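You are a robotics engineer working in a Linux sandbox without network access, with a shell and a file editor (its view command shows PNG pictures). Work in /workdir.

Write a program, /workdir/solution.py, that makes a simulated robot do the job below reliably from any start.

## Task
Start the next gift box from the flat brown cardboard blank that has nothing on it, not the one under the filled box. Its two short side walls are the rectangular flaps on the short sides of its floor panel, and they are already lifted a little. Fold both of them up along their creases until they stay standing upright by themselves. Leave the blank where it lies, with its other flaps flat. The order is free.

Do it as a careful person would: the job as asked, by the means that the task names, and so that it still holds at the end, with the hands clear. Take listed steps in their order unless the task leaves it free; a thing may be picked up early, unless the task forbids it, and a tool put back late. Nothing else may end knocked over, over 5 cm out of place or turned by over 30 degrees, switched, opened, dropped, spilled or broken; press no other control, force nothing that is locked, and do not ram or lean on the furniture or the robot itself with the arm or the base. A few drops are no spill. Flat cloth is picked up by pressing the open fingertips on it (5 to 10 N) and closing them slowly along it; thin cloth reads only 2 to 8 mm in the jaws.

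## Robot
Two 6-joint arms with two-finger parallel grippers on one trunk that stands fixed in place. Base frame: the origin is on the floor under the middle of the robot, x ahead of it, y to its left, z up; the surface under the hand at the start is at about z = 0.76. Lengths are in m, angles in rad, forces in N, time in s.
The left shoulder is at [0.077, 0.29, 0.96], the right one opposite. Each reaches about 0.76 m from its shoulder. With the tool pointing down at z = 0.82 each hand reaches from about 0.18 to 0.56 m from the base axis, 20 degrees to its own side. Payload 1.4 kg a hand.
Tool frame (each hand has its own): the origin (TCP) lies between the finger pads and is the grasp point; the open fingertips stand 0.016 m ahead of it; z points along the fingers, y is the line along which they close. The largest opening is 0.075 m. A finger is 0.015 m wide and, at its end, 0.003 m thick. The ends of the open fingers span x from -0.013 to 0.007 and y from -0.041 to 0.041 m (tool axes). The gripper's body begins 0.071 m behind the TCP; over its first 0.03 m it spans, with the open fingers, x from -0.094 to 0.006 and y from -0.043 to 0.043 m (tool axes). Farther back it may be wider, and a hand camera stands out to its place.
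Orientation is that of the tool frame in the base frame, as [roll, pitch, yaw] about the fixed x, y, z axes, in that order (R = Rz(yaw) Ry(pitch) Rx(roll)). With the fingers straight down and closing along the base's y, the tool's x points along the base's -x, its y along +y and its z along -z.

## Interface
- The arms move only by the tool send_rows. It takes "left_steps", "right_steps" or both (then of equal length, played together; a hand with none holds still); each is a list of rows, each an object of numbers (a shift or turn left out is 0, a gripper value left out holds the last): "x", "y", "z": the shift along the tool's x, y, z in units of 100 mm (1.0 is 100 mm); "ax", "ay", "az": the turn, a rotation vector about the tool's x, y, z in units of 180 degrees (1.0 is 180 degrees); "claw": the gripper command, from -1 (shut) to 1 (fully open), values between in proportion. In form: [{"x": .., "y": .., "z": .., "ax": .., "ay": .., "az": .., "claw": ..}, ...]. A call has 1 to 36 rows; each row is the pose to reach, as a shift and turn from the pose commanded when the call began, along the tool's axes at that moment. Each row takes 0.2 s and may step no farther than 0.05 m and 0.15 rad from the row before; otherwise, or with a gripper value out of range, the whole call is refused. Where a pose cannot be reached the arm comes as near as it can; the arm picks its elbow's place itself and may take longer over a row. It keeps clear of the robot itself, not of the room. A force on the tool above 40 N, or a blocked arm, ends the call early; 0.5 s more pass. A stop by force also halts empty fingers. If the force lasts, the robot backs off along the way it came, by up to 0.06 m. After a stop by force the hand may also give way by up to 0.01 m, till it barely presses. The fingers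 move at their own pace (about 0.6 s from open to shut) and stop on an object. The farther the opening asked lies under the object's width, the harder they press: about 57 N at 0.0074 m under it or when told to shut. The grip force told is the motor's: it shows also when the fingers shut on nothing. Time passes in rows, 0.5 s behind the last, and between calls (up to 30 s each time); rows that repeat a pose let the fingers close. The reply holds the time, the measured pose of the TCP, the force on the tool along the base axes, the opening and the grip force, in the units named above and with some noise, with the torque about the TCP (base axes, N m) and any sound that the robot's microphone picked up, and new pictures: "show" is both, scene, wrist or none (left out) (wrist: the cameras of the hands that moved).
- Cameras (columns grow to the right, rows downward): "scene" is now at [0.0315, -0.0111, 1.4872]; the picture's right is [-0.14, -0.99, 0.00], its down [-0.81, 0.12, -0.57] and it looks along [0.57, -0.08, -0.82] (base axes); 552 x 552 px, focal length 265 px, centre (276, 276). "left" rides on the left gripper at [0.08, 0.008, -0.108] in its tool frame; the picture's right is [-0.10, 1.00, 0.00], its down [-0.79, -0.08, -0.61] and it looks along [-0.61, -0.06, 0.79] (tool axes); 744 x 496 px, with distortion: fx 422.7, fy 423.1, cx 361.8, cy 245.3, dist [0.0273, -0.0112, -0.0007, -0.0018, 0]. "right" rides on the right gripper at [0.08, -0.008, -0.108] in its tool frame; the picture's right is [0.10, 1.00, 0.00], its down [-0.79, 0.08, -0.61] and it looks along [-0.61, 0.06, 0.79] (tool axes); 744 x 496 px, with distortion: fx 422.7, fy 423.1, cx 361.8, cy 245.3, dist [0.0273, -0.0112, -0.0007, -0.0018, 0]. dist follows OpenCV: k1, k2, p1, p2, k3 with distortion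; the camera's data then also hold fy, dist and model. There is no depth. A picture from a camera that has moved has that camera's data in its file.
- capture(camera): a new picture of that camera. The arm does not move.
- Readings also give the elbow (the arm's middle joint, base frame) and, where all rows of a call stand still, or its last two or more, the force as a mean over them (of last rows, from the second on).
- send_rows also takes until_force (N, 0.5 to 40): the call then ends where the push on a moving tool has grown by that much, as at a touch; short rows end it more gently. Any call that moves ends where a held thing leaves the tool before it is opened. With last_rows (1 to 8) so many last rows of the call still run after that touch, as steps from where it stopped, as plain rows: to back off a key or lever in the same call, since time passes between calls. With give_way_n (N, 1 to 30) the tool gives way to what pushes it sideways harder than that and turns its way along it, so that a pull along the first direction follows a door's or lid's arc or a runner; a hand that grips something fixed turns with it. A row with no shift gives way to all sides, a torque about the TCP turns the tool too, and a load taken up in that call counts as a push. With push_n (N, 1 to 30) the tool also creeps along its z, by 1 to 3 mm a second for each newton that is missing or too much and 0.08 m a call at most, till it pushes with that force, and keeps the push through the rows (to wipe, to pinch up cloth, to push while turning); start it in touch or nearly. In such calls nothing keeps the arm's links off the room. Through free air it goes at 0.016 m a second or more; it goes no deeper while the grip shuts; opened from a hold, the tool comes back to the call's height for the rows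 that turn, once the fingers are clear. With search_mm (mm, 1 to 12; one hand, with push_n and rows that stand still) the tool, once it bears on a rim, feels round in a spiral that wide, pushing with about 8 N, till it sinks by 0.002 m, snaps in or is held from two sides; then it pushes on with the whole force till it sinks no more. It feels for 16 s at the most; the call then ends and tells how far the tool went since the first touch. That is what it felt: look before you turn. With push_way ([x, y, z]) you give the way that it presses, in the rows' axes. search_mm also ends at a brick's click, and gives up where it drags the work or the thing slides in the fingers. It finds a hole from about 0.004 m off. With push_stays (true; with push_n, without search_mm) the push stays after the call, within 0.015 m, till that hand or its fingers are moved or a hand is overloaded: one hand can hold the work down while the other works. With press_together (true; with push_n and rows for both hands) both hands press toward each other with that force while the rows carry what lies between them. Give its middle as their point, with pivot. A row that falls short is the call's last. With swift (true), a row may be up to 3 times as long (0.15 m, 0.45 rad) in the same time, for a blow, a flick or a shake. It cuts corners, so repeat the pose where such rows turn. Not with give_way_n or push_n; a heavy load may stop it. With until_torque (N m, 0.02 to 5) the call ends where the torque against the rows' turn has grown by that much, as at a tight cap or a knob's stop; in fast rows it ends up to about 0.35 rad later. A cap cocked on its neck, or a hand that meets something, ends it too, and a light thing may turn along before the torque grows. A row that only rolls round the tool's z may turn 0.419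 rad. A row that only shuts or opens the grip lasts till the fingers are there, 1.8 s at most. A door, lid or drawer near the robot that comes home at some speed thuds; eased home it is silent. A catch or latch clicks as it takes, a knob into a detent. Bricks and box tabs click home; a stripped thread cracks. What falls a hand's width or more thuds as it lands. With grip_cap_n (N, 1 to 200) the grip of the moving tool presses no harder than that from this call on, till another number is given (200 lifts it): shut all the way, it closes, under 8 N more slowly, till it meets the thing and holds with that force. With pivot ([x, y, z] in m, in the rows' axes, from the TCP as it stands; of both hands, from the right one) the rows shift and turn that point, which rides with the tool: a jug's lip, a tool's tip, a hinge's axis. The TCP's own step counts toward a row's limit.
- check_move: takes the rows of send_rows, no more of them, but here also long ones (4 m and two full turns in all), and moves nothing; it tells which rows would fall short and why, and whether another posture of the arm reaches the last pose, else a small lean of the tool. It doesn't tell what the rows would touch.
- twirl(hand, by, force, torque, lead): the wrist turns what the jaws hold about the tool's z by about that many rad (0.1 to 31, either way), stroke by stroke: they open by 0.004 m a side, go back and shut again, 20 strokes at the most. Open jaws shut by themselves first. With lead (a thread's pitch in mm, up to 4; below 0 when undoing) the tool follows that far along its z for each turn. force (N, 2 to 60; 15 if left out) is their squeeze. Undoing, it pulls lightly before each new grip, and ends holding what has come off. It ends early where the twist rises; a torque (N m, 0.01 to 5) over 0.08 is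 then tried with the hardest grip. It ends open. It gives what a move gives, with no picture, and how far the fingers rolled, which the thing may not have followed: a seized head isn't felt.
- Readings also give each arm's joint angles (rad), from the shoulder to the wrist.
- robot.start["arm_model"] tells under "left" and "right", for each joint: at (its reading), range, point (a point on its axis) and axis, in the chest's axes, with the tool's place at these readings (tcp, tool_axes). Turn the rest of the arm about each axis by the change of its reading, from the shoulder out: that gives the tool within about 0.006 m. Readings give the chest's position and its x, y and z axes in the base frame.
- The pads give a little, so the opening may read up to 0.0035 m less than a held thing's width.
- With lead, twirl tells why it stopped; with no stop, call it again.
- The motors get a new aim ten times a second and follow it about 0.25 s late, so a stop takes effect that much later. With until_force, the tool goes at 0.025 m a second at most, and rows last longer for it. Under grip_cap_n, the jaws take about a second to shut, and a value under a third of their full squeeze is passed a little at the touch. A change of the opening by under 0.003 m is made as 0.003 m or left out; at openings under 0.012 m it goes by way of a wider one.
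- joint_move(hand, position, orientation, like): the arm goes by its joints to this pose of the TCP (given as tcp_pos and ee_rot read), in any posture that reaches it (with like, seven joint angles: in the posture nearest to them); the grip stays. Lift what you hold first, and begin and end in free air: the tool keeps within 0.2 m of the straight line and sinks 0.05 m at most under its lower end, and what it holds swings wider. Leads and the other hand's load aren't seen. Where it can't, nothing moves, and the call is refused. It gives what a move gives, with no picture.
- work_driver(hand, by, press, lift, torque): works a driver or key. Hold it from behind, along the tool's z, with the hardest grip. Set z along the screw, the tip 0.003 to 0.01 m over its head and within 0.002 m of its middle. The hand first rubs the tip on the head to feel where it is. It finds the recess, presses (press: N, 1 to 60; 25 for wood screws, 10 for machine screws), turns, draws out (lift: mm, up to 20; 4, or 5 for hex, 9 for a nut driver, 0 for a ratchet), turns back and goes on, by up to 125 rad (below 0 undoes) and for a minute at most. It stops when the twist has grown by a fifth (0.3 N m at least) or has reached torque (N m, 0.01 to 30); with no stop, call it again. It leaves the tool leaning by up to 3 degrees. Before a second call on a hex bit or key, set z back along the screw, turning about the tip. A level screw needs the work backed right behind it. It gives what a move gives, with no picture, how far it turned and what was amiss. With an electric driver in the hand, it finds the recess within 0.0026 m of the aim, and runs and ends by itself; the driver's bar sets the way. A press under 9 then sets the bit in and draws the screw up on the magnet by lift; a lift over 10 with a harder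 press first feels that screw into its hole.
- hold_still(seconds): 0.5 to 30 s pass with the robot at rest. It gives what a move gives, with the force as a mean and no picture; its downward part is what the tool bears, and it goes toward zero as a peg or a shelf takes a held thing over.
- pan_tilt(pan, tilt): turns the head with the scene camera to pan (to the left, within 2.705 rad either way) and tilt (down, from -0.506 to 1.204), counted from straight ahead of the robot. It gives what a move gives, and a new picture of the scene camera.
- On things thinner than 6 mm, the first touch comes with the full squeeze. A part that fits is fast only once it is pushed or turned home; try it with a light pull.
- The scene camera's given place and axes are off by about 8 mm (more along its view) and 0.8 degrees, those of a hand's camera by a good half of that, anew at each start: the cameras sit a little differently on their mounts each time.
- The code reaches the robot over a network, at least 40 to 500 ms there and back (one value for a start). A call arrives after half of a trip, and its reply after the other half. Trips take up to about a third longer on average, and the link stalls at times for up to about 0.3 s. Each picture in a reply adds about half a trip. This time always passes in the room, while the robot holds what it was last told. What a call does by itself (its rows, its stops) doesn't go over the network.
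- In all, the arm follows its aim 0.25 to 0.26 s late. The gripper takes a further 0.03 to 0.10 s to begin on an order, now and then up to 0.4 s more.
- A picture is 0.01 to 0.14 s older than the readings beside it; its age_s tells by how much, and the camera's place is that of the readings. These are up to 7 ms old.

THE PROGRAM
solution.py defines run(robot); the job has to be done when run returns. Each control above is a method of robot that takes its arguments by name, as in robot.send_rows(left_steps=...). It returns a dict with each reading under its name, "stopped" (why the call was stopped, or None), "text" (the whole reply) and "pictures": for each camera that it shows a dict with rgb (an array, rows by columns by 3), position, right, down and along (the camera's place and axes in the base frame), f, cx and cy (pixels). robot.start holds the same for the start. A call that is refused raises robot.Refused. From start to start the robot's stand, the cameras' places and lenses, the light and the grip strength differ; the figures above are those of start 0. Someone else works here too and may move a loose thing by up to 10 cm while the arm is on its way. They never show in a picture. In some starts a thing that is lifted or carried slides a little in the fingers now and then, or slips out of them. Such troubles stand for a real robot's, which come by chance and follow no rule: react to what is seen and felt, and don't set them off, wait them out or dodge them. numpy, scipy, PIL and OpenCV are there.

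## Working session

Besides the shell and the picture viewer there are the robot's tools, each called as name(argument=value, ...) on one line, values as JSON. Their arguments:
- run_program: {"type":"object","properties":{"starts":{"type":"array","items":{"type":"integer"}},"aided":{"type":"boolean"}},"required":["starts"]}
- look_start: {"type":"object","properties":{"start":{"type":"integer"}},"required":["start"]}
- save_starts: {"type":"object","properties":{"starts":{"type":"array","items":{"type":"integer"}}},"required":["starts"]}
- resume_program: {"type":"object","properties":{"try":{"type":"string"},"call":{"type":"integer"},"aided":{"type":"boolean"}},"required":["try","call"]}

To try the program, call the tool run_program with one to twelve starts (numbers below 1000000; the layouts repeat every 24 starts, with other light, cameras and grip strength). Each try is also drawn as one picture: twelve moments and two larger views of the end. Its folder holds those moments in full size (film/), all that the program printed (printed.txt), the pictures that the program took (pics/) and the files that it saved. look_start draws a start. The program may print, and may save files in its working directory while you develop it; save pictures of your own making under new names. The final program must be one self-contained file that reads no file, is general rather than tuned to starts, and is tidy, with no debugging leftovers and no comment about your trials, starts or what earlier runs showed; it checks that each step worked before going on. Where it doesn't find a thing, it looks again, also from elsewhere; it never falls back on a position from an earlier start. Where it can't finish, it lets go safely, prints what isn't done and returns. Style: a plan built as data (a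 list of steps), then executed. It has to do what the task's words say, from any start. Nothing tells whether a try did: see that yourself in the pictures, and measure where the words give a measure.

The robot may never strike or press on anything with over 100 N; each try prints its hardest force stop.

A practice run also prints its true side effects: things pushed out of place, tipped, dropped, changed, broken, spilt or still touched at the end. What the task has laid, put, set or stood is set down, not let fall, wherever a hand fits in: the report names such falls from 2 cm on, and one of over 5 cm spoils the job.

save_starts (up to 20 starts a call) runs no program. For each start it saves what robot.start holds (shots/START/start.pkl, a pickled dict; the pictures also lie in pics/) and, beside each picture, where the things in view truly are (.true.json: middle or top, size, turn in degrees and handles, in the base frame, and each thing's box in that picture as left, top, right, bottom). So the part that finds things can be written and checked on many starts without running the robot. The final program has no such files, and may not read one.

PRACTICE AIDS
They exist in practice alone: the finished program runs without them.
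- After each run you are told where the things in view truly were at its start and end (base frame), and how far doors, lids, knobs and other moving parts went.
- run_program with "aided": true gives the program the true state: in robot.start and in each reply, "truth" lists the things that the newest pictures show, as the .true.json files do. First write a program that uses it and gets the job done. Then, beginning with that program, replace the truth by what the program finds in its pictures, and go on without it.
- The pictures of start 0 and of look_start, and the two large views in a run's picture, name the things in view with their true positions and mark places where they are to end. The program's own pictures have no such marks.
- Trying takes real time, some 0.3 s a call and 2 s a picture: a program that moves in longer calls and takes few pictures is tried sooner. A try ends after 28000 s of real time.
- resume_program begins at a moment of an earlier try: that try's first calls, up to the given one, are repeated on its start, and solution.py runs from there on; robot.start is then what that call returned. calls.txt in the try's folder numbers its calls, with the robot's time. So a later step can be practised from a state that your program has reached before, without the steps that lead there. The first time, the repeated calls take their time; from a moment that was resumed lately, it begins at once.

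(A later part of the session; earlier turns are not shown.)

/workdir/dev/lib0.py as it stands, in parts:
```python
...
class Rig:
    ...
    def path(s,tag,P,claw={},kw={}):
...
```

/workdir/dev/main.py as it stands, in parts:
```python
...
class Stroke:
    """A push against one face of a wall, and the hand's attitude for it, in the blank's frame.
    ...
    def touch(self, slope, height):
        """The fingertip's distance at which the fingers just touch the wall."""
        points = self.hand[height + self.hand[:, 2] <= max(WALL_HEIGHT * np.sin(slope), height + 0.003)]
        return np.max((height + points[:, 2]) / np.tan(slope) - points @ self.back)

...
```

run_program(starts=[1,9,22,3,6], aided=true)

```text
start 1: the program ran to its end; ended at 106 s after 58 calls; force stops 0; side effects: none; picture: runs/010_start1/film.png
truly, at the start (base frame, m): lower blank left wall middle [0.35, 0.131, 0.776], turned to 30.0 degrees (shut 90.0, open 0.0); lower blank right wall middle [0.513, -0.032, 0.776], turned to 30.0 degrees (shut 90.0, open 0.0); lower blank front wall middle [0.361, -0.021, 0.761], turned to 0.0 degrees (shut 90.0, open 0.0); lower blank left back tab middle [0.417, 0.206, 0.761], turned to 0.0 degrees (shut 90.0, open 0.0); lower blank right front tab middle [0.442, -0.106, 0.761], turned to -0.0 degrees (shut 90.0, open 0.0); lower blank left front tab middle [0.276, 0.06, 0.761], turned to 0.0 degrees (shut 90.0, open 0.0); flat box blank middle [0.431, 0.05, 0.761], turned -45.0 degrees; lower blank left lid wing middle [0.488, 0.262, 0.761], turned to 0.0 degrees (shut 90.0, open 0.0); lower blank back wall middle [0.502, 0.12, 0.761], turned to 0.0 degrees (shut 90.0, open 0.0); gift with a red bow middle [0.32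, 0.472, 0.859], turned -44.0 degrees; lower blank lid middle [0.571, 0.19, 0.761], turned to -0.0 degrees (shut 90.0, open 0.0); maroon gift middle [0.319, 0.474, 0.792], turned -45.0 degrees; lower blank right back tab middle [0.588, 0.035, 0.761], turned to 0.0 degrees (shut 90.0, open 0.0); lower blank tuck flap middle [0.628, 0.246, 0.761], turned to -0.0 degrees (shut 90.0, open 0.0); lower blank right lid wing middle [0.643, 0.107, 0.761], turned to 0.0 degrees (shut 90.0, open 0.0); gift with a pink bow middle [0.458, 0.607, 0.859], turned -46.0 degrees
truly, at the end (base frame, m): lower blank left wall middle [0.369, 0.111, 0.791], turned to 90.4 degrees (shut 90.0, open 0.0); lower blank right wall middle [0.497, -0.015, 0.791], turned to 90.4 degrees (shut 90.0, open 0.0); gift with a red bow middle [0.32, 0.472, 0.859], turned -44.0 degrees; maroon gift middle [0.319, 0.474, 0.792], turned -45.0 degrees; lower blank left back tab middle [0.418, 0.205, 0.761], turned to 0.1 degrees (shut 90.0, open 0.0); lower blank left lid wing middle [0.489, 0.261, 0.761], turned to 0.0 degrees (shut 90.0, open 0.0); lower blank right front tab middle [0.444, -0.107, 0.761], turned to 0.0 degrees (shut 90.0, open 0.0); lower blank left front tab middle [0.278, 0.058, 0.761], turned to 0.0 degrees (shut 90.0, open 0.0); lower blank back wall middle [0.503, 0.119, 0.761], turned to 0.0 degrees (shut 90.0, open 0.0); lower blank front wall middle [0.363, -0.022, 0.761], turned to 0.0 degrees (shut 90.0, open 0.0); gift with a pink bow middle [0.458, 0.607, 0.859], turned -46.0 degrees; flat box blank middle [0.433, 0.048, 0.761], turned -45.0 degrees; lower blank lid middle [0.572, 0.189, 0.761], turned to -0.0 degrees (shut 90.0, open 0.0); lower blank tuck flap middle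 [0.629, 0.246, 0.761], turned to 0.0 degrees (shut 90.0, open 0.0)
truly, parts that move: lower blank left wall turns from 90 (shut) to 0 (open) degrees: 30 at the start, 29.8 to 90.4 on the way, 90.4 at the end; lower blank right wall turns from 90 (shut) to 0 (open) degrees: 30 at the start, 30 to 90.4 on the way, 90.4 at the end; lower blank front wall turns from 90 (shut) to 0 (open) degrees: 0 at the start, 0 to 0 on the way, 0 at the end; lower blank left back tab turns from 90 (shut) to 0 (open) degrees: 0 at the start, 0 to 0.1 on the way, 0.1 at the end; lower blank right front tab turns from 90 (shut) to 0 (open) degrees: -0 at the start, -0 to -0 on the way, 0 at the end; lower blank left front tab turns from 90 (shut) to 0 (open) degrees: 0 at the start, 0 to 0 on the way, 0 at the end; lower blank left lid wing turns from 90 (shut) to 0 (open) degrees: 0 at the start, 0 to 0 on the way, 0 at the end; lower blank back wall turns from 90 (shut) to 0 (open) degrees: 0 at the start, 0 to 0 on the way, 0 at the end
 tip=[ 93.4 -43.   40.5] lag=[1.  1.5 6.1] elb=87 skew=7.6
  #10 t=44 r hits=265 0.90 ang=[28.7 88.3] sd=[0.6 0.7] d=1mm/0.1 TRUE L=29.9 R=88.9 [0.43, 0.051] -45.0 tip=[ 92.2 -43.1  40.8] lag=[0.2 1.5 6.2] elb=88 skew=7.6
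  #11 t=46 r hits=270 0.92 ang=[28.6 89.7] sd=[0.6 0.7] d=0mm/0.0 TRUE L=29.9 R=90.4 [0.43, 0.051] -45.0 tip=[ 91.2 -43.   40.8] lag=[0.3 1.3 6.1] elb=88 skew=7.5
  #12 t=53 r hits=417 0.95 ang=[28.5 88.7] sd=[1.9 0.7] d=12mm/3.7 TRUE L=29.8 R=90.4 [0.43, 0.051] -45.0 tip=[  50.1 -136.7  167.5] lag=[0.4 0.9 6.6] elb=76 skew=7.0
  mount [-3.  -3.7 -1.9]
  #13 t=62 l hits=485 1.00 ang=[29.8 86.1] sd=[0.5 7.8] d=6mm/6.6 TRUE L=29.8 R=90.4 [0.43, 0.051] -45.0 tip=[-151.9   -2.4  170.4] lag=[ 0.8 -1.9 -2.5] elb=92 skew=6.6
  stroke left left out=True along=-0.02 lean=25 tilt=0 entry=[-163.7  -20.    13.1]
  #14 t=68 l hits=336 1.00 ang=[29.3 88.4] sd=[0.5 1.9] d=6mm/1.9 TRUE L=29.8 R=90.4 [0.43, 0.051] -45.0 tip=[-205.9  -17.5  108.9] lag=[-0.8  0.7  0.5] elb=146 skew=6.3
  #15 t=71 l hits=275 0.99 ang=[29.3 85.2] sd=[0.4 5.3] d=3mm/0.4 TRUE L=29.8 R=90.4 [0.43, 0.051] -45.0 tip=[-176.8  -15.4   46.3] lag=[-2.7  0.9 -3. ] elb=152 skew=6.5
  #16 t=74 l hits=257 0.99 ang=[29.3 88.7] sd=[ 0.4 11.5] d=1mm/0.1 TRUE L=29.8 R=90.4 [0.43, 0.051] -45.0 tip=[-164.5  -20.3   12.7] lag=[-2.2  1.4 -2.3] elb=153 skew=6.5
  #17 t=78 l hits=234 0.97 ang=[34.  86.7] sd=[0.4 8.1] d=2mm/0.3 TRUE L=34.4 R=90.4 [0.431, 0.05] -45.0 tip=[-137.7  -21.2   17.7] lag=[ 3.9 -1.2  3.7] elb=146 skew=6.3
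  #18 t=81 l hits=207 0.92 ang=[56.6 88.5] sd=[0.4 1.7] d=3mm/0.3 TRUE L=57.6 R=90.4 [0.433, 0.048] -45.0 tip=[-120.8  -18.8   34.7] lag=[ 2.9 -1.2  3.5] elb=140 skew=6.0
  #19 t=84 l hits=193 1.00 ang=[75.5 87.9] sd=[1.6 1.6] d=1mm/0.1 TRUE L=76.2 R=90.4 [0.433, 0.048] -45.0 tip=[-102.8  -18.1   44.8] lag=[ 0.7 -0.9 -0.7] elb=137 skew=6.1
  #20 t=87 l hits=189 0.99 ang=[84.9 87.7] sd=[2.1 1.5] d=1mm/0.1 TRUE L=86.3 R=90.4 [0.433, 0.048] -45.0 tip=[-95.  -17.9  44.7] lag=[ 1.  -1.1 -0.4] elb=135 skew=6.0
  #21 t=89 l hits=190 1.00 ang=[88.7 87.4] sd=[2.1 1.4] d=1mm/0.1 TRUE L=90.3 R=90.4 [0.433, 0.048] -45.0 tip=[-92.1 -18.5  45.7] lag=[ 1.1 -0.7 -1.3] elb=134 skew=6.0
  #22 t=99 l hits=495 0.99 ang=[89.  84.9] sd=[0.5 8.3] d=5mm/2.4 TRUE L=90.4 R=90.4 [0.433, 0.048] -45.0 tip=[-138.5  -10.   172.1] lag=[ 0.3 -1.9 -0.7] elb=88 skew=6.0
  #23 t=106 l+r hits=443 0.97 ang=[88.1 92.2] sd=[2.2 2.2] d=2mm/0.3 TRUE L=90.4 R=90.4 [0.433, 0.048] -45.0
Both side walls stand upright.

start 9: the program ran to its end; ended at 93 s after 54 calls; force stops 0; side effects: none; picture: runs/010_start9/film.png
truly, at the start (base frame, m): lower blank left wall middle [0.35, 0.131, 0.776], turned to 30.0 degrees (shut 90.0, open 0.0); lower blank right wall middle [0.513, -0.032, 0.776], turned to 30.0 degrees (shut 90.0, open 0.0); lower blank left back tab middle [0.417, 0.206, 0.761], turned to 0.0 degrees (shut 90.0, open 0.0); lower blank front wall middle [0.361, -0.021, 0.761], turned to 0.0 degrees (shut 90.0, open 0.0); lower blank left front tab middle [0.276, 0.06, 0.761], turned to 0.0 degrees (shut 90.0, open 0.0); flat box blank middle [0.431, 0.05, 0.761], turned -45.0 degrees; lower blank back wall middle [0.502, 0.12, 0.761], turned to 0.0 degrees (shut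 90.0, open 0.0); lower blank left lid wing middle [0.488, 0.262, 0.761], turned to 0.0 degrees (shut 90.0, open 0.0); lower blank right front tab middle [0.442, -0.106, 0.761], turned to -0.0 degrees (shut 90.0, open 0.0); lower blank lid middle [0.571, 0.19, 0.761], turned to -0.0 degrees (shut 90.0, open 0.0); lower blank right back tab middle [0.588, 0.035, 0.761], turned to 0.0 degrees (shut 90.0, open 0.0); gift with a red bow middle [0.32, 0.472, 0.859], turned -44.0 degrees; lower blank tuck flap middle [0.628, 0.246, 0.761], turned to -0.0 degrees (shut 90.0, open 0.0); lower blank right lid wing middle [0.643, 0.107, 0.761], turned to 0.0 degrees (shut 90.0, open 0.0); maroon gift middle [0.319, 0.474, 0.792], turned -45.0 degrees
truly, at the end (base frame, m): lower blank left wall middle [0.372, 0.108, 0.791], turned to 89.4 degrees (shut 90.0, open 0.0); lower blank right wall middle [0.501, -0.017, 0.791], turned to 90.5 degrees (shut 90.0, open 0.0); gift with a red bow middle [0.32, 0.472, 0.859], turned -44.0 degrees; maroon gift middle [0.319, 0.474, 0.792], turned -45.0 degrees; lower blank left back tab middle [0.42, 0.201, 0.761], turned to 0.0 degrees (shut 90.0, open 0.0); lower blank left lid wing middle [0.491, 0.258, 0.761], turned to 0.0 degrees (shut 90.0, open 0.0); lower blank right front tab middle [0.449, -0.11, 0.761], turned to 0.0 degrees (shut 90.0, open 0.0); lower blank left front tab middle [0.281, 0.053, 0.761], turned to 0.0 degrees (shut 90.0, open 0.0); lower blank back wall middle [0.506, 0.116, 0.761], turned to 0.0 degrees (shut 90.0, open 0.0); gift with a pink bow middle [0.458, 0.607, 0.859], turned -46.0 degrees; lower blank front wall middle [0.367, -0.026, 0.761], turned to 0.0 degrees (shut 90.0, open 0.0); flat box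 blank middle [0.437, 0.045, 0.761], turned -44.0 degrees; lower blank lid middle [0.575, 0.187, 0.761], turned to -0.0 degrees (shut 90.0, open 0.0); lower blank tuck flap middle [0.63, 0.244, 0.761], turned to 0.0 degrees (shut 90.0, open 0.0)
truly, parts that move: lower blank left wall turns from 90 (shut) to 0 (open) degrees: 30 at the start, 29.9 to 89.4 on the way, 89.4 at the end; lower blank right wall turns from 90 (shut) to 0 (open) degrees: 30 at the start, 30 to 90.5 on the way, 90.5 at the end; lower blank left back tab turns from 90 (shut) to 0 (open) degrees: 0 at the start, 0 to 0 on the way, 0 at the end; lower blank front wall turns from 90 (shut) to 0 (open) degrees: 0 at the start, 0 to 0.1 on the way, 0 at the end; lower blank left front tab turns from 90 (shut) to 0 (open) degrees: 0 at the start, 0 to 0.1 on the way, 0 at the end; lower blank back wall turns from 90 (shut) to 0 (open) degrees: 0 at the start, 0 to 0 on the way, 0 at the end; lower blank left lid wing turns from 90 (shut) to 0 (open) degrees: 0 at the start, 0 to 0 on the way, 0 at the end; lower blank right front tab turns from 90 (shut) to 0 (open) degrees: -0 at the start, -0 to -0 on the way, 0 at the end
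.0 tip=[105.4 -40.9  39.9] lag=[1.1 0.8 5.2] elb=86 skew=0.8
  #8 t=36 r hits=302 0.96 ang=[29.1 83.4] sd=[0.6 0.7] d=0mm/0.1 TRUE L=29.9 R=83.9 [0.43, 0.051] -45.0 tip=[ 95.9 -41.   39.9] lag=[1.4 0.4 5.5] elb=88 skew=0.8
  #9 t=38 r hits=305 0.97 ang=[29.  87.8] sd=[0.6 0.6] d=0mm/0.0 TRUE L=29.9 R=88.4 [0.43, 0.051] -45.0 tip=[ 92.7 -41.1  40.5] lag=[1.2 0.9 4.5] elb=88 skew=0.8
  #10 t=40 r hits=312 0.97 ang=[29.  89.8] sd=[0.6 0.6] d=0mm/0.1 TRUE L=29.9 R=90.5 [0.43, 0.051] -45.0 tip=[ 91.3 -41.4  40.4] lag=[1.6 0.7 4.8] elb=89 skew=0.7
  #11 t=47 r hits=496 0.97 ang=[30.  89.1] sd=[1.4 0.6] d=4mm/0.5 TRUE L=29.9 R=90.5 [0.43, 0.051] -45.0 tip=[  43.7 -139.5  160.1] lag=[ 1.3 -0.5  7. ] elb=83 skew=1.2
  mount [-2.5 -0.8 -1.5]
  #12 t=56 l hits=548 1.00 ang=[29.8 89.1] sd=[ 0.4 11.5] d=6mm/2.5 TRUE L=29.9 R=90.5 [0.43, 0.051] -45.0 tip=[-142.5   -6.6  177.9] lag=[ 0.6 -0.4 -0.8] elb=90 skew=2.5
  stroke left left out=True along=-0.02 lean=25 tilt=0 entry=[-163.7  -20.    13.2]
  #13 t=60 l hits=311 0.92 ang=[29.4 88.6] sd=[0.5 2.2] d=8mm/2.2 TRUE L=29.9 R=90.5 [0.43, 0.051] -45.0 tip=[-211.8  -23.8  112.1] lag=[-1.1 -0.9  0.3] elb=147 skew=3.1
  #14 t=63 l hits=298 0.99 ang=[29.4 87.6] sd=[0.4 1.7] d=2mm/0.3 TRUE L=29.9 R=90.5 [0.43, 0.051] -45.0 tip=[-176.5  -19.5   46.8] lag=[-2.   0.8 -2. ] elb=150 skew=2.9
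  #15 t=66 l hits=271 0.98 ang=[29.4 86.2] sd=[0.3 2.8] d=1mm/0.1 TRUE L=29.9 R=90.5 [0.43, 0.051] -45.0 tip=[-165.8  -20.7   12.6] lag=[ 0.9  0.  -1.3] elb=150 skew=2.9
  #16 t=70 l hits=251 0.95 ang=[36.6 87.8] sd=[0.4 1.8] d=8mm/0.8 TRUE L=37.2 R=90.5 [0.434, 0.047] -45.0 tip=[-138.4  -19.4   19.5] lag=[ 2.8 -0.8  3.8] elb=143 skew=3.1
  #17 t=73 l hits=241 0.96 ang=[57.5 87.8] sd=[0.5 1.4] d=4mm/0.6 TRUE L=58.0 R=90.5 [0.437, 0.045] -44.0 tip=[-122.6  -19.2   34.8] lag=[ 3.4 -1.8  3.5] elb=138 skew=3.3
  #18 t=76 l hits=220 0.91 ang=[82.  88.2] sd=[0.9 1.4] d=1mm/0.1 TRUE L=82.6 R=90.5 [0.437, 0.045] -44.0 tip=[-101.8  -18.9   45.6] lag=[-0.2 -0.4 -1.2] elb=133 skew=3.2
  #19 t=78 l hits=221 0.92 ang=[88.8 88.2] sd=[1.1 1.4] d=0mm/0.0 TRUE L=89.4 R=90.5 [0.437, 0.045] -44.0 tip=[-97.1 -18.7  45.9] lag=[-0.4 -0.7 -1.4] elb=133 skew=3.2
  #20 t=86 l hits=536 1.00 ang=[88.2 89.1] sd=[ 0.4 11.5] d=6mm/2.3 TRUE L=89.4 R=90.5 [0.437, 0.045] -44.0 tip=[-137.7    2.3  166.9] lag=[ 0.4 -0.9 -0.6] elb=87 skew=3.1
  #21 t=93 l+r hits=410 0.96 ang=[87.3 93.5] sd=[2.1 2.9] d=14mm/0.6 TRUE L=89.4 R=90.5 [0.437, 0.045] -44.0
Both side walls stand upright.

start 22: the program ran to its end; ended at 95 s after 56 calls; force stops 0; side effects: none; picture: runs/010_start22/film.png
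truly, at the start (base frame, m): lower blank left wall middle [0.385, 0.096, 0.776], turned to 30.0 degrees (shut 90.0, open 0.0); lower blank right wall middle [0.548, -0.067, 0.776], turned to 30.0 degrees (shut 90.0, open 0.0); lower blank front wall middle [0.396, -0.056, 0.761], turned to 0.0 degrees (shut 90.0, open 0.0); lower blank right front tab middle [0.477, -0.141, 0.761], turned to -0.0 degrees (shut 90.0, open 0.0); lower blank left back tab middle [0.452, 0.17, 0.761], turned to 0.0 degrees (shut 90.0, open 0.0); lower blank left front tab middle [0.311, 0.025, 0.761], turned to 0.0 degrees (shut 90.0, open 0.0); flat box blank middle [0.467, 0.014, 0.761], turned -45.0 degrees; gift with a red bow middle [0.356, 0.436, 0.859], turned -44.0 degrees; lower blank left lid wing middle [0.524, 0.226, 0.761], turned to 0.0 degrees (shut 90.0, open 0.0); maroon gift middle [0.355, 0.438, 0.792], turned -45.0 degrees; lower blank back wall middle [0.537, 0.085, 0.761], turned to 0.0 degrees (shut 90.0, open 0.0); lower blank right back tab middle [0.623, -0.001, 0.761], turned to 0.0 degrees (shut 90.0, open 0.0); lower blank lid middle [0.607, 0.154, 0.761], turned to -0.0 degrees (shut 90.0, open 0.0); lower blank tuck flap middle [0.663, 0.211, 0.761], turned to -0.0 degrees (shut 90.0, open 0.0); lower blank right lid wing middle [0.679, 0.071, 0.761], turned to 0.0 degrees (shut 90.0, open 0.0); gift with a pink bow middle [0.494, 0.571, 0.859], turned -46.0 degrees
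truly, at the end (base frame, m): lower blank left wall middle [0.413, 0.065, 0.791], turned to 89.4 degrees (shut 90.0, open 0.0); lower blank right wall middle [0.544, -0.058, 0.791], turned to 90.4 degrees (shut 90.0, open 0.0); gift with a red bow middle [0.356, 0.436, 0.859], turned -44.0 degrees; maroon gift middle [0.355, 0.438, 0.792], turned -45.0 degrees; lower blank left back tab middle [0.459, 0.159, 0.761], turned to 0.0 degrees (shut 90.0, open 0.0); lower blank left lid wing middle [0.529, 0.217, 0.761], turned to 0.0 degrees (shut 90.0, open 0.0); lower blank right front tab middle [0.494, -0.151, 0.761], turned to 0.0 degrees (shut 90.0, open 0.0); lower blank front wall middle [0.41, -0.069, 0.761], turned to 0.0 degrees (shut 90.0, open 0.0); gift with a pink bow middle [0.494, 0.571, 0.859], turned -46.0 degrees; lower blank left front tab middle [0.323, 0.009, 0.761], turned to 0.0 degrees (shut 90.0, open 0.0); lower blank back wall middle [0.547, 0.076, 0.761], turned to -0.0 degrees (shut 90.0, open 0.0); flat box blank middle [0.478, 0.004, 0.761], turned -43.0 degrees; lower blank lid middle [0.614, 0.148, 0.761], turned to -0.0 degrees (shut 90.0, open 0.0)
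truly, parts that move: lower blank left wall turns from 90 (shut) to 0 (open) degrees: 30 at the start, 29.9 to 89.4 on the way, 89.4 at the end; lower blank right wall turns from 90 (shut) to 0 (open) degrees: 30 at the start, 30 to 90.4 on the way, 90.4 at the end; lower blank front wall turns from 90 (shut) to 0 (open) degrees: 0 at the start, 0 to 0.1 on the way, 0 at the end; lower blank right front tab turns from 90 (shut) to 0 (open) degrees: -0 at the start, -0 to 0.1 on the way, 0 at the end; lower blank left back tab turns from 90 (shut) to 0 (open) degrees: 0 at the start, 0 to 0 on the way, 0 at the end; lower blank left front tab turns from 90 (shut) to 0 (open) degrees: 0 at the start, 0 to 0 on the way, 0 at the end; lower blank left lid wing turns from 90 (shut) to 0 (open) degrees: 0 at the start, 0 to 0.1 on the way, 0 at the end; lower blank back wall turns from 90 (shut) to 0 (open) degrees: 0 at the start, 0 to 0 on the way, -0 at the end
9  39.8] lag=[0.7 1.6 6.2] elb=85 skew=3.9
  #9 t=39 r hits=279 0.98 ang=[29.2 87.5] sd=[0.6 0.7] d=0mm/0.1 TRUE L=29.9 R=88.2 [0.465, 0.015] -45.0 tip=[ 93.1 -42.3  39.8] lag=[1.1 1.8 6.1] elb=86 skew=3.9
  #10 t=40 r hits=284 0.98 ang=[29.2 89.7] sd=[0.6 0.7] d=0mm/0.0 TRUE L=29.9 R=90.3 [0.465, 0.015] -45.0 tip=[ 91.6 -42.2  40.5] lag=[1.  1.7 5.2] elb=86 skew=3.9
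  #11 t=47 r hits=438 0.97 ang=[30.2 88.9] sd=[1.6 0.6] d=10mm/3.3 TRUE L=29.9 R=90.4 [0.465, 0.015] -45.0 tip=[  40.1 -130.5  168.1] lag=[ 0.7 -0.3  5.9] elb=71 skew=5.0
  mount [ 9.8 -0.6  6.3]
  #12 t=56 l hits=561 1.00 ang=[29.6 85.2] sd=[0.4 6.1] d=23mm/3.1 TRUE L=29.9 R=90.4 [0.465, 0.015] -45.0 tip=[-162.5   12.8  181.2] lag=[-1.5 -1.1 -0.9] elb=78 skew=3.1
  stroke left left out=True along=-0.02 lean=25 tilt=0 entry=[-163.8  -20.    13. ]
  #13 t=61 l hits=403 0.99 ang=[29.4 88.1] sd=[0.4 1.4] d=22mm/3.6 TRUE L=29.9 R=90.4 [0.465, 0.015] -45.0 tip=[-208.3  -31.6  100.2] lag=[-1.   0.2  0.6] elb=140 skew=3.3
  #14 t=64 l hits=341 0.99 ang=[29.4 86. ] sd=[0.3 3.8] d=2mm/0.3 TRUE L=29.9 R=90.4 [0.465, 0.015] -45.0 tip=[-182.4  -18.3   43.6] lag=[ 2.4 -2.1  0.5] elb=140 skew=3.2
  #15 t=66 l hits=283 0.96 ang=[29.7 88.9] sd=[ 0.3 11.5] d=1mm/0.0 TRUE L=29.9 R=90.4 [0.465, 0.015] -45.0 tip=[-164.   -19.3   13.6] lag=[ 2.4 -1.8 -0.3] elb=139 skew=3.2
  #16 t=70 l hits=273 0.96 ang=[35.  87.4] sd=[0.3 2.4] d=12mm/1.0 TRUE L=35.4 R=90.4 [0.473, 0.009] -44.0 tip=[-141.7  -16.8   20.2] lag=[ 3.  -3.1  3.9] elb=130 skew=3.6
  #17 t=73 l hits=279 0.99 ang=[62.9 87.9] sd=[0.5 1.3] d=9mm/1.1 TRUE L=63.5 R=90.4 [0.478, 0.004] -43.0 tip=[-120.2  -16.    41.3] lag=[-1.4 -0.2 -3.3] elb=124 skew=4.3
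  #18 t=76 l hits=282 0.97 ang=[76.2 87.9] sd=[0.6 1.4] d=1mm/0.2 TRUE L=76.7 R=90.4 [0.478, 0.004] -43.0 tip=[-106.3  -20.8   40.3] lag=[-0.5 -0.3 -3. ] elb=121 skew=4.3
  #19 t=78 l hits=284 0.97 ang=[84.4 88.1] sd=[0.6 1.2] d=0mm/0.1 TRUE L=84.9 R=90.4 [0.478, 0.004] -43.0 tip=[-99.7 -20.8  39.5] lag=[ 0.3 -1.  -2.3] elb=119 skew=4.4
  #20 t=80 l hits=285 0.97 ang=[88.6 88.3] sd=[0.7 1.2] d=1mm/0.1 TRUE L=89.4 R=90.4 [0.478, 0.004] -43.0 tip=[-97.3 -20.5  39.4] lag=[ 0.1 -1.5 -2.3] elb=118 skew=4.4
  #21 t=89 l hits=566 0.99 ang=[88.  88.9] sd=[ 0.5 11.5] d=22mm/3.6 TRUE L=89.4 R=90.4 [0.478, 0.004] -43.0 tip=[-163.     8.3  182.7] lag=[ 0.4 -0.6 -2.4] elb=72 skew=4.3
  #22 t=95 l+r hits=473 0.97 ang=[86.3 91.4] sd=[1.7 1.9] d=19mm/1.4 TRUE L=89.4 R=90.4 [0.478, 0.004] -43.0
Both side walls stand upright.

start 3: the program ran to its end; ended at 100 s after 59 calls; force stops 0; side effects: none; picture: runs/010_start3/film.png
truly, at the start (base frame, m): lower blank left wall middle [0.42, 0.061, 0.776], turned to 30.0 degrees (shut 90.0, open 0.0); lower blank right wall middle [0.584, -0.103, 0.776], turned to 30.0 degrees (shut 90.0, open 0.0); gift with a red bow middle [0.391, 0.401, 0.859], turned -44.0 degrees; piece of tape middle [0.379, 0.623, 0.836], turned -52.0 degrees; maroon gift middle [0.39, 0.403, 0.792], turned -45.0 degrees; gift with a pink bow middle [0.529, 0.536, 0.859], turned -46.0 degrees; tape dispenser middle [0.423, 0.657, 0.805], turned -52.0 degrees; tape roll middle [0.453, 0.68, 0.838], turned to -0.0 degrees (shut 0.0, open 360.0); gift with a pink knot middle [0.527, 0.537, 0.792], turned -44.0 degrees; upper blank right wall middle [0.275, 0.715, 0.761], turned to 0.0 degrees (shut 90.0, open 0.0); stray paper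 strip middle [0.418, 0.745, 0.76], its own corners [[0.433, 0.775, 0.76], [0.399, 0.717, 0.76], [0.403, 0.715, 0.76], [0.438, 0.773, 0.76]], 100% lying open; lower blank front wall middle [0.432, -0.091, 0.761], turned to 0.0 degrees (shut 90.0, open 0.0); lower blank left front tab middle [0.347, -0.011, 0.761], turned to 0.0 degrees (shut 90.0, open 0.0); upper blank right back tab middle [0.347, 0.784, 0.761], turned to 0.0 degrees (shut 90.0, open 0.0); handful of shredded paper middle [0.254, 0.806, 0.8], turned -45.0 degrees; handful of shredded paper middle [0.536, 0.741, 0.78], turned -47.0 degrees
truly, at the end (base frame, m): lower blank left wall middle [0.438, 0.044, 0.791], turned to 90.2 degrees (shut 90.0, open 0.0); lower blank right wall middle [0.563, -0.085, 0.791], turned to 89.3 degrees (shut 90.0, open 0.0); gift with a red bow middle [0.391, 0.401, 0.859], turned -44.0 degrees; maroon gift middle [0.39, 0.403, 0.792], turned -45.0 degrees; lower blank right front tab middle [0.509, -0.176, 0.761], turned to 0.0 degrees (shut 90.0, open 0.0); lower blank front wall middle [0.429, -0.09, 0.761], turned to 0.0 degrees (shut 90.0, open 0.0); lower blank left back tab middle [0.487, 0.136, 0.761], turned to 0.0 degrees (shut 90.0, open 0.0); gift with a pink bow middle [0.529, 0.536, 0.859], turned -46.0 degrees; lower blank left lid wing middle [0.56, 0.191, 0.761], turned to 0.0 degrees (shut 90.0, open 0.0); lower blank left front tab middle [0.345, -0.008, 0.761], turned to 0.0 degrees (shut 90.0, open 0.0); flat box blank middle [0.5, -0.02, 0.761], turned -46.0 degrees; tape dispenser middle [0.423, 0.657, 0.805], turned -52.0 degrees
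truly, parts that move: lower blank left wall turns from 90 (shut) to 0 (open) degrees: 30 at the start, 29.9 to 90.2 on the way, 90.2 at the end; lower blank right wall turns from 90 (shut) to 0 (open) degrees: 30 at the start, 30 to 89.3 on the way, 89.3 at the end; tape roll turns from 0 (shut) to 360 (open) degrees: -0 at the start, -0 to -0 on the way, -0 at the end; upper blank right wall turns from 90 (shut) to 0 (open) degrees: 0 at the start, 0 to 0 on the way, 0 at the end; lower blank front wall turns from 90 (shut) to 0 (open) degrees: 0 at the start, 0 to 0.1 on the way, 0 at the end; lower blank left front tab turns from 90 (shut) to 0 (open) degrees: 0 at the start, 0 to 0 on the way, 0 at the end; upper blank right back tab turns from 90 (shut) to 0 (open) degrees: 0 at the start, 0 to 0 on the way, 0 at the end; lower blank right front tab turns from 90 (shut) to 0 (open) degrees: -0 at the start, -0 to -0 on the way, 0 at the end
41.5  41.1] lag=[0.3 2.7 7.2] elb=87 skew=4.2
  #11 t=47 r hits=462 0.97 ang=[30.7 87.9] sd=[1.6 0.6] d=10mm/2.8 TRUE L=29.9 R=89.3 [0.495, -0.015] -47.0 tip=[  25.8 -138.5  171. ] lag=[0.3 3.3 6.8] elb=72 skew=4.9
  mount [-0.5 -1.1 -0.3]
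  #12 t=56 l hits=541 0.99 ang=[29.8 86.6] sd=[ 0.4 11.1] d=22mm/7.4 TRUE L=29.9 R=89.3 [0.495, -0.015] -47.0 tip=[-197.5  -18.3  167.8] lag=[ 2.8 -0.8 -1.8] elb=92 skew=7.4
  stroke left left out=True along=-0.02 lean=25 tilt=0 entry=[-163.7  -20.    13.1]
  #13 t=61 l hits=366 1.00 ang=[29.5 87.4] sd=[0.5 1.9] d=3mm/1.9 TRUE L=29.9 R=89.3 [0.495, -0.015] -47.0 tip=[-207.   -13.6  110. ] lag=[ 0.1 -0.6  1. ] elb=130 skew=7.0
  #14 t=64 l hits=299 0.98 ang=[29.4 86.1] sd=[0.4 5.3] d=3mm/0.3 TRUE L=29.9 R=89.3 [0.495, -0.015] -47.0 tip=[-179.4  -16.2   46.7] lag=[ 1.2 -2.  -2. ] elb=133 skew=7.3
  #15 t=67 l hits=280 0.95 ang=[29.4 87.9] sd=[ 0.3 11.5] d=0mm/0.1 TRUE L=29.9 R=89.3 [0.495, -0.015] -47.0 tip=[-165.5  -22.4   10.8] lag=[ 4.3 -1.4  0.5] elb=133 skew=7.3
  #16 t=70 l hits=250 0.93 ang=[37.  84.9] sd=[0.4 4.6] d=7mm/0.7 TRUE L=37.5 R=89.3 [0.499, -0.018] -46.0 tip=[-135.4  -16.5   21.1] lag=[ 4.  -2.4  3.7] elb=123 skew=6.6
  #17 t=73 l hits=237 0.94 ang=[56.9 87.9] sd=[0.3 1.6] d=5mm/0.7 TRUE L=58.0 R=89.3 [0.5, -0.02] -46.0 tip=[-120.3  -16.8   37.2] lag=[ 2.5 -1.9  0.9] elb=118 skew=5.9
  #18 t=76 l hits=210 0.95 ang=[73.5 87.5] sd=[0.8 1.8] d=1mm/0.1 TRUE L=74.1 R=89.3 [0.5, -0.02] -46.0 tip=[-103.5  -18.4   42.1] lag=[ 1.1 -2.  -0.8] elb=114 skew=6.0
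  #19 t=79 l hits=208 0.94 ang=[84.8 86.9] sd=[0.9 1.4] d=0mm/0.1 TRUE L=85.5 R=89.3 [0.5, -0.02] -46.0 tip=[-94.1 -19.2  43.4] lag=[ 1.4 -1.6 -2. ] elb=112 skew=6.0
  #20 t=81 l hits=207 0.94 ang=[88.3 87. ] sd=[0.9 1.3] d=0mm/0.0 TRUE L=88.9 R=89.3 [0.5, -0.02] -46.0 tip=[-91.2 -18.7  43.5] lag=[ 0.9 -1.8 -1.7] elb=111 skew=6.0
  #21 t=82 l hits=207 0.96 ang=[88.3 87. ] sd=[1.2 1.5] d=1mm/0.0 TRUE L=88.9 R=89.3 [0.5, -0.02] -46.0 tip=[-91.5 -18.9  42.3] lag=[ 2.  -2.7 -1.1] elb=111 skew=6.0
  #22 t=84 l hits=206 0.95 ang=[89.5 86.9] sd=[1.2 1.5] d=0mm/0.0 TRUE L=90.2 R=89.3 [0.5, -0.02] -46.0 tip=[-90.2 -18.6  42.4] lag=[ 1.7 -2.7 -1. ] elb=111 skew=6.1
  #23 t=93 l hits=526 1.00 ang=[89.3 86.9] sd=[ 0.6 11.2] d=11mm/1.5 TRUE L=90.2 R=89.3 [0.5, -0.02] -46.0 tip=[-193.2  -16.6  169.6] lag=[ 0.  -0.1 -0.1] elb=89 skew=6.1
  #24 t=100 l+r hits=443 0.99 ang=[87.8 90.1] sd=[2.1 2.6] d=14mm/1.9 TRUE L=90.2 R=89.3 [0.5, -0.02] -46.0
Both side walls stand upright.

start 6: the program ran to its end; ended at 121 s after 56 calls; force stops 0; side effects: none; picture: runs/010_start6/film.png
truly, at the start (base frame, m): lower blank left wall middle [0.42, 0.061, 0.776], turned to 30.0 degrees (shut 90.0, open 0.0); lower blank right wall middle [0.584, -0.103, 0.776], turned to 30.0 degrees (shut 90.0, open 0.0); lower blank left back tab middle [0.487, 0.135, 0.761], turned to 0.0 degrees (shut 90.0, open 0.0); gift with a red bow middle [0.391, 0.401, 0.859], turned -44.0 degrees; lower blank left front tab middle [0.347, -0.011, 0.761], turned to 0.0 degrees (shut 90.0, open 0.0); lower blank front wall middle [0.432, -0.091, 0.761], turned to 0.0 degrees (shut 90.0, open 0.0); lower blank left lid wing middle [0.559, 0.191, 0.761], turned to 0.0 degrees (shut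 90.0, open 0.0); maroon gift middle [0.39, 0.403, 0.792], turned -45.0 degrees; flat box blank middle [0.502, -0.021, 0.761], turned -45.0 degrees; lower blank back wall middle [0.572, 0.049, 0.761], turned to 0.0 degrees (shut 90.0, open 0.0); lower blank right front tab middle [0.513, -0.176, 0.761], turned to -0.0 degrees (shut 90.0, open 0.0); lower blank lid middle [0.642, 0.119, 0.761], turned to -0.0 degrees (shut 90.0, open 0.0); lower blank tuck flap middle [0.698, 0.176, 0.761], turned to -0.0 degrees (shut 90.0, open 0.0); lower blank right back tab middle [0.658, -0.036, 0.761], turned to 0.0 degrees (shut 90.0, open 0.0); lower blank right lid wing middle [0.714, 0.036, 0.761], turned to 0.0 degrees (shut 90.0, open 0.0); gift with a pink knot middle [0.527, 0.537, 0.792], turned -44.0 degrees
truly, at the end (base frame, m): lower blank left wall middle [0.443, 0.038, 0.791], turned to 89.6 degrees (shut 90.0, open 0.0); lower blank right wall middle [0.571, -0.088, 0.791], turned to 89.1 degrees (shut 90.0, open 0.0); gift with a red bow middle [0.391, 0.401, 0.859], turned -44.0 degrees; maroon gift middle [0.39, 0.403, 0.792], turned -45.0 degrees; lower blank front wall middle [0.437, -0.096, 0.761], turned to 0.0 degrees (shut 90.0, open 0.0); lower blank right front tab middle [0.519, -0.18, 0.761], turned to 0.0 degrees (shut 90.0, open 0.0); lower blank left back tab middle [0.491, 0.131, 0.761], turned to 0.0 degrees (shut 90.0, open 0.0); gift with a pink bow middle [0.529, 0.536, 0.859], turned -46.0 degrees; lower blank left lid wing middle [0.562, 0.188, 0.761], turned to 0.0 degrees (shut 90.0, open 0.0); lower blank left front tab middle [0.352, -0.016, 0.761], turned to 0.0 degrees (shut 90.0, open 0.0); flat box blank middle [0.507, -0.025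, 0.761], turned -44.0 degrees; tape dispenser middle [0.423, 0.657, 0.805], turned -52.0 degrees
truly, parts that move: lower blank left wall turns from 90 (shut) to 0 (open) degrees: 30 at the start, 29.8 to 89.6 on the way, 89.6 at the end; lower blank right wall turns from 90 (shut) to 0 (open) degrees: 30 at the start, 30 to 89.2 on the way, 89.1 at the end; lower blank left back tab turns from 90 (shut) to 0 (open) degrees: 0 at the start, 0 to 0 on the way, 0 at the end; lower blank left front tab turns from 90 (shut) to 0 (open) degrees: 0 at the start, 0 to 0 on the way, 0 at the end; lower blank front wall turns from 90 (shut) to 0 (open) degrees: 0 at the start, 0 to 0 on the way, 0 at the end; lower blank left lid wing turns from 90 (shut) to 0 (open) degrees: 0 at the start, 0 to 0 on the way, 0 at the end; lower blank back wall turns from 90 (shut) to 0 (open) degrees: 0 at the start, 0 to 0 on the way, 0 at the end; lower blank right front tab turns from 90 (shut) to 0 (open) degrees: -0 at the start, -0 to -0 on the way, 0 at the end
 lag=[0.3 1.9 7.1] elb=84 skew=4.6
  #9 t=49 r hits=312 0.99 ang=[29.6 88.3] sd=[0.6 0.8] d=0mm/0.1 TRUE L=29.9 R=88.9 [0.499, -0.018] -46.0 tip=[ 92.5 -41.3  39.9] lag=[0.1 2.  6.8] elb=85 skew=4.6
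  #10 t=52 r hits=316 1.00 ang=[29.5 88.5] sd=[0.6 0.7] d=0mm/0.0 TRUE L=29.8 R=89.1 [0.499, -0.018] -46.0 tip=[ 92.4 -41.3  40. ] lag=[-0.4  2.5  6.7] elb=85 skew=4.6
  #11 t=60 r hits=473 0.99 ang=[31.  87.8] sd=[1.6 0.7] d=5mm/2.4 TRUE L=29.8 R=89.2 [0.499, -0.018] -46.0 tip=[  19.1 -139.3  163.3] lag=[0.8 1.2 7.7] elb=74 skew=4.2
  mount [1.1 2.3 0.8]
  #12 t=70 l hits=534 1.00 ang=[29.5 87.8] sd=[ 0.4 11.5] d=18mm/2.2 TRUE L=29.8 R=89.2 [0.499, -0.018] -46.0 tip=[-207.8    4.   172. ] lag=[ 0.8 -3.7  0.5] elb=92 skew=2.2
  stroke left left out=True along=-0.02 lean=25 tilt=0 entry=[-163.8  -20.    12.9]
  #13 t=76 l hits=379 0.98 ang=[29.3 87.3] sd=[0.4 1.3] d=10mm/2.1 TRUE L=29.8 R=89.2 [0.499, -0.018] -46.0 tip=[-210.5  -25.2  103.7] lag=[1.2 0.4 2.1] elb=131 skew=2.0
  #14 t=80 l hits=313 0.99 ang=[29.3 87. ] sd=[0.3 2.4] d=2mm/0.4 TRUE L=29.8 R=89.2 [0.499, -0.018] -46.0 tip=[-181.6  -17.8   44.9] lag=[ 3.9 -1.5  0.6] elb=130 skew=1.9
  #15 t=84 l hits=264 0.95 ang=[29.4 86.6] sd=[0.3 4. ] d=1mm/0.1 TRUE L=29.8 R=89.2 [0.499, -0.018] -46.0 tip=[-162.3  -19.2   14.8] lag=[ 2.5 -0.3 -0.9] elb=128 skew=1.9
  #16 t=88 l hits=253 0.99 ang=[37.2 87.7] sd=[0.3 1.7] d=9mm/0.8 TRUE L=37.7 R=89.2 [0.505, -0.023] -45.0 tip=[-137.5  -17.2   21. ] lag=[ 2.3 -1.2  2.2] elb=120 skew=2.4
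  #17 t=92 l hits=246 0.99 ang=[60.3 87. ] sd=[0.5 1.3] d=5mm/0.7 TRUE L=61.0 R=89.1 [0.507, -0.025] -44.0 tip=[-119.6  -17.6   38.8] lag=[ 0.7  0.2 -2. ] elb=114 skew=2.8
  #18 t=95 l hits=249 0.96 ang=[74.3 87.3] sd=[0.7 1.2] d=1mm/0.1 TRUE L=74.9 R=89.1 [0.507, -0.025] -44.0 tip=[-105.3  -19.6   40.9] lag=[ 0.3 -0.3 -2.6] elb=111 skew=2.8
  #19 t=99 l hits=248 0.95 ang=[85.4 87.4] sd=[0.8 1.1] d=0mm/0.1 TRUE L=86.1 R=89.1 [0.507, -0.025] -44.0 tip=[-96.2 -19.2  40.6] lag=[-0.1 -0.2 -2.1] elb=108 skew=2.9
  #20 t=102 l hits=245 0.95 ang=[88.9 87.3] sd=[0.9 1.1] d=0mm/0.0 TRUE L=89.5 R=89.1 [0.507, -0.025] -44.0 tip=[-93.8 -19.2  40. ] lag=[ 0.1 -0.6 -1.5] elb=107 skew=2.9
  #21 t=112 l hits=559 1.00 ang=[88.2 87.8] sd=[ 0.5 11.5] d=9mm/2.1 TRUE L=89.6 R=89.1 [0.507, -0.025] -44.0 tip=[-191.     1.9  174.6] lag=[-1.3 -1.3 -0.8] elb=84 skew=3.0
  #22 t=120 l+r hits=442 0.98 ang=[86.4 89.7] sd=[1.9 2.3] d=44mm/1.4 TRUE L=89.6 R=89.1 [0.507, -0.025] -44.0
Both side walls stand upright.
```

```bash
cd /workdir; cat > dev/contact.py <<'EOF'
import sys, re, glob; sys.path.insert(0,'/workdir/dev')
import numpy as np, main as M
for run in sorted(sum((glob.glob(f'/workdir/runs/{p}*') for p in sys.argv[1:]),[])):
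    print(run[-12:]); s=None
    for line in open(run+'/printed.txt'):
        m=re.search(r'stroke (\w+) (\w+) out=(\w+) along=(\S+) lean=(\S+) tilt=(\S+)',line)
        if m:
            s=M.Stroke(m[2],m[3]=='True',float(m[4]),*np.radians([float(m[5]),abs(float(m[6]))])); print('  ',m[0]); B0=None; continue
        if 'Setback' in line or 'STOP' in line: print('  ',line.strip())
        m=re.search(r'L=(\S+) R=(\S+) \[(\S+), (\S+)\].*tip=\[([^\]]*)\] lag=\[([^\]]*)\] elb=(\d+)',line)
        if m and s:
            tip=np.array(m[5].split(),float); lag=np.array(m[6].split(),float)
            if tip[2]>60: continue
            a=float(m[1] if s.wall=='left' else m[2]); sl=np.radians(a if s.from_outside else 180-a); B=np.array([float(m[3]),float(m[4])]); B0=B if B0 is None else B0
            d=(tip/1e3-s.origin)@s.back
            print(f'      ang={a:5.1f} d={d*1e3:5.1f} z={tip[2]:5.1f} overlap={60.7*np.sin(sl)-tip[2]:5.1f} gap={(d-s.touch(sl,tip[2]/1e3))*1e3:5.1f} lagz={lag[2]:5.1f} slide={np.linalg.norm(B-B0)*1e3:4.1f} elb={m[7]}')
EOF
python dev/contact.py 010 | awk '!/ang= 8[5-9]|ang= 9/'
```

```text
s/010_start1
   stroke right right out=True along=-0.04 lean=25 tilt=35
      ang= 30.0 d= 92.7 z= 43.4 overlap=-13.1 gap= 10.7 lagz= -3.8 slide= 0.0 elb=74
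      ang= 30.0 d= 74.5 z= 12.6 overlap= 17.8 gap= 25.3 lagz= -4.4 slide= 0.0 elb=74
      ang= 33.8 d= 45.8 z= 12.5 overlap= 21.3 gap= -0.5 lagz=  6.6 slide= 0.0 elb=81
      ang= 55.5 d= 31.4 z= 34.0 overlap= 16.0 gap= -1.0 lagz=  5.5 slide= 1.4 elb=82
      ang= 70.3 d= 18.0 z= 40.3 overlap= 16.8 gap= -0.6 lagz=  5.9 slide= 1.4 elb=85
      ang= 81.0 d=  9.2 z= 40.9 overlap= 19.1 gap= -0.3 lagz=  5.9 slide= 1.4 elb=87
   stroke left left out=True along=-0.02 lean=25 tilt=0
      ang= 29.8 d= 87.8 z= 46.3 overlap=-16.1 gap=  2.0 lagz= -3.0 slide= 0.0 elb=152
      ang= 29.8 d= 75.5 z= 12.7 overlap= 17.5 gap= 27.5 lagz= -2.3 slide= 0.0 elb=153
      ang= 34.4 d= 48.7 z= 17.7 overlap= 16.6 gap=  1.6 lagz=  3.7 slide= 1.4 elb=146
      ang= 57.6 d= 31.8 z= 34.7 overlap= 16.6 gap=  1.7 lagz=  3.5 slide= 4.2 elb=140
      ang= 76.2 d= 13.8 z= 44.8 overlap= 14.1 gap= -0.2 lagz= -0.7 slide= 4.2 elb=137
/010_start22
   stroke right right out=True along=-0.04 lean=25 tilt=40
      ang= 30.0 d= 90.9 z= 45.2 overlap=-14.9 gap=  6.0 lagz= -5.7 slide= 0.0 elb=71
      ang= 30.0 d= 74.4 z= 12.8 overlap= 17.5 gap= 26.1 lagz= -5.0 slide= 0.0 elb=70
      ang= 35.7 d= 44.5 z= 12.4 overlap= 23.0 gap= -0.9 lagz=  6.2 slide= 1.4 elb=78
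      ang= 56.3 d= 31.9 z= 35.0 overlap= 15.5 gap= -0.0 lagz=  5.3 slide= 1.4 elb=80
      ang= 71.3 d= 17.2 z= 39.5 overlap= 18.0 gap= -0.2 lagz=  6.6 slide= 1.4 elb=83
      ang= 82.5 d=  8.2 z= 39.8 overlap= 20.4 gap= -0.1 lagz=  6.2 slide= 1.4 elb=85
   stroke left left out=True along=-0.02 lean=25 tilt=0
      ang= 29.9 d= 93.4 z= 43.6 overlap=-13.3 gap= 12.7 lagz=  0.5 slide= 0.0 elb=140
      ang= 29.9 d= 75.0 z= 13.6 overlap= 16.7 gap= 25.7 lagz= -0.3 slide= 0.0 elb=139
      ang= 35.4 d= 52.7 z= 20.2 overlap= 15.0 gap=  6.2 lagz=  3.9 slide=10.0 elb=130
      ang= 63.5 d= 31.2 z= 41.3 overlap= 13.0 gap=  5.4 lagz= -3.3 slide=17.0 elb=124
      ang= 76.7 d= 17.3 z= 40.3 overlap= 18.8 gap=  4.8 lagz= -3.0 slide=17.0 elb=121
      ang= 84.9 d= 10.7 z= 39.5 overlap= 21.0 gap=  4.3 lagz= -2.3 slide=17.0 elb=119
s/010_start3
   stroke right right out=True along=-0.04 lean=15 tilt=40
      ang= 30.0 d= 86.4 z= 43.3 overlap=-12.9 gap=  5.3 lagz= -2.3 slide= 0.0 elb=69
      ang= 30.0 d= 76.0 z= 14.5 overlap= 15.8 gap= 22.5 lagz= -3.7 slide= 0.0 elb=67
      ang= 35.5 d= 49.8 z= 13.4 overlap= 21.8 gap= -0.8 lagz=  6.4 slide= 3.6 elb=75
      ang= 51.8 d= 39.6 z= 33.7 overlap= 14.0 gap=  0.5 lagz=  7.4 slide= 7.8 elb=79
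      ang= 72.6 d= 20.0 z= 41.5 overlap= 16.4 gap=  0.6 lagz=  6.7 slide= 8.5 elb=83
   stroke left left out=True along=-0.02 lean=25 tilt=0
      ang= 29.9 d= 90.4 z= 46.7 overlap=-16.4 gap=  4.3 lagz= -2.0 slide= 0.0 elb=133
      ang= 29.9 d= 76.5 z= 10.8 overlap= 19.5 gap= 29.1 lagz=  0.5 slide= 0.0 elb=133
      ang= 37.5 d= 46.4 z= 21.1 overlap= 15.9 gap=  2.2 lagz=  3.7 slide= 5.0 elb=123
      ang= 58.0 d= 31.3 z= 37.2 overlap= 14.3 gap=  0.7 lagz=  0.9 slide= 7.1 elb=118
      ang= 74.1 d= 14.5 z= 42.1 overlap= 16.3 gap= -0.6 lagz= -0.8 slide= 7.1 elb=114
s/010_start6
   stroke right right out=True along=-0.04 lean=15 tilt=40
      ang= 30.0 d= 85.4 z= 42.6 overlap=-12.3 gap=  5.5 lagz= -4.6 slide= 0.0 elb=71
      ang= 30.0 d= 75.6 z= 13.6 overlap= 16.8 gap= 23.6 lagz= -5.1 slide= 0.0 elb=68
      ang= 37.3 d= 47.3 z= 10.8 overlap= 26.0 gap= -2.5 lagz=  7.3 slide= 2.2 elb=75
      ang= 55.0 d= 35.3 z= 35.0 overlap= 14.7 gap= -0.6 lagz=  6.7 slide= 4.2 elb=78
      ang= 72.3 d= 19.1 z= 40.5 overlap= 17.3 gap= -0.6 lagz=  6.6 slide= 4.2 elb=81
      ang= 83.8 d=  7.1 z= 39.9 overlap= 20.4 gap= -0.8 lagz=  7.1 slide= 4.2 elb=84
   stroke left left out=True along=-0.02 lean=25 tilt=0
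      ang= 29.8 d= 92.6 z= 44.9 overlap=-14.7 gap=  9.3 lagz=  0.6 slide= 0.0 elb=130
      ang= 29.8 d= 73.3 z= 14.8 overlap= 15.4 gap= 24.7 lagz= -0.9 slide= 0.0 elb=128
      ang= 37.7 d= 48.5 z= 21.0 overlap= 16.1 gap=  2.7 lagz=  2.2 slide= 7.8 elb=120
      ang= 61.0 d= 30.6 z= 38.8 overlap= 14.3 gap=  2.8 lagz= -2.0 slide=10.6 elb=114
      ang= 74.9 d= 16.3 z= 40.9 overlap= 17.7 gap=  2.2 lagz= -2.6 slide=10.6 elb=111
s/010_start9
   stroke right right out=True along=-0.04 lean=25 tilt=35
      ang= 30.0 d= 88.5 z= 45.2 overlap=-14.9 gap=  3.4 lagz= -6.3 slide= 0.0 elb=76
      ang= 30.0 d= 74.1 z= 12.6 overlap= 17.8 gap= 24.9 lagz= -4.7 slide= 0.0 elb=76
      ang= 36.9 d= 44.7 z= 14.2 overlap= 22.2 gap= -0.3 lagz=  5.3 slide= 1.4 elb=82
      ang= 57.3 d= 31.5 z= 36.0 overlap= 15.1 gap=  0.0 lagz=  4.2 slide= 1.4 elb=84
      ang= 72.7 d= 16.4 z= 39.9 overlap= 18.1 gap=  0.6 lagz=  5.2 slide= 1.4 elb=86
      ang= 83.9 d=  6.9 z= 39.9 overlap= 20.5 gap= -0.4 lagz=  5.5 slide= 1.4 elb=88
   stroke left left out=True along=-0.02 lean=25 tilt=0
      ang= 29.9 d= 87.5 z= 46.8 overlap=-16.5 gap=  1.2 lagz= -2.0 slide= 0.0 elb=150
      ang= 29.9 d= 76.8 z= 12.6 overlap= 17.7 gap= 29.2 lagz= -1.3 slide= 0.0 elb=150
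      ang= 37.2 d= 49.4 z= 19.5 overlap= 17.2 gap=  4.7 lagz=  3.8 slide= 5.7 elb=143
      ang= 58.0 d= 33.6 z= 34.8 overlap= 16.7 gap=  3.9 lagz=  3.5 slide= 9.2 elb=138
      ang= 82.6 d= 12.8 z= 45.6 overlap= 14.6 gap=  4.0 lagz= -1.2 slide= 9.2 elb=133
```

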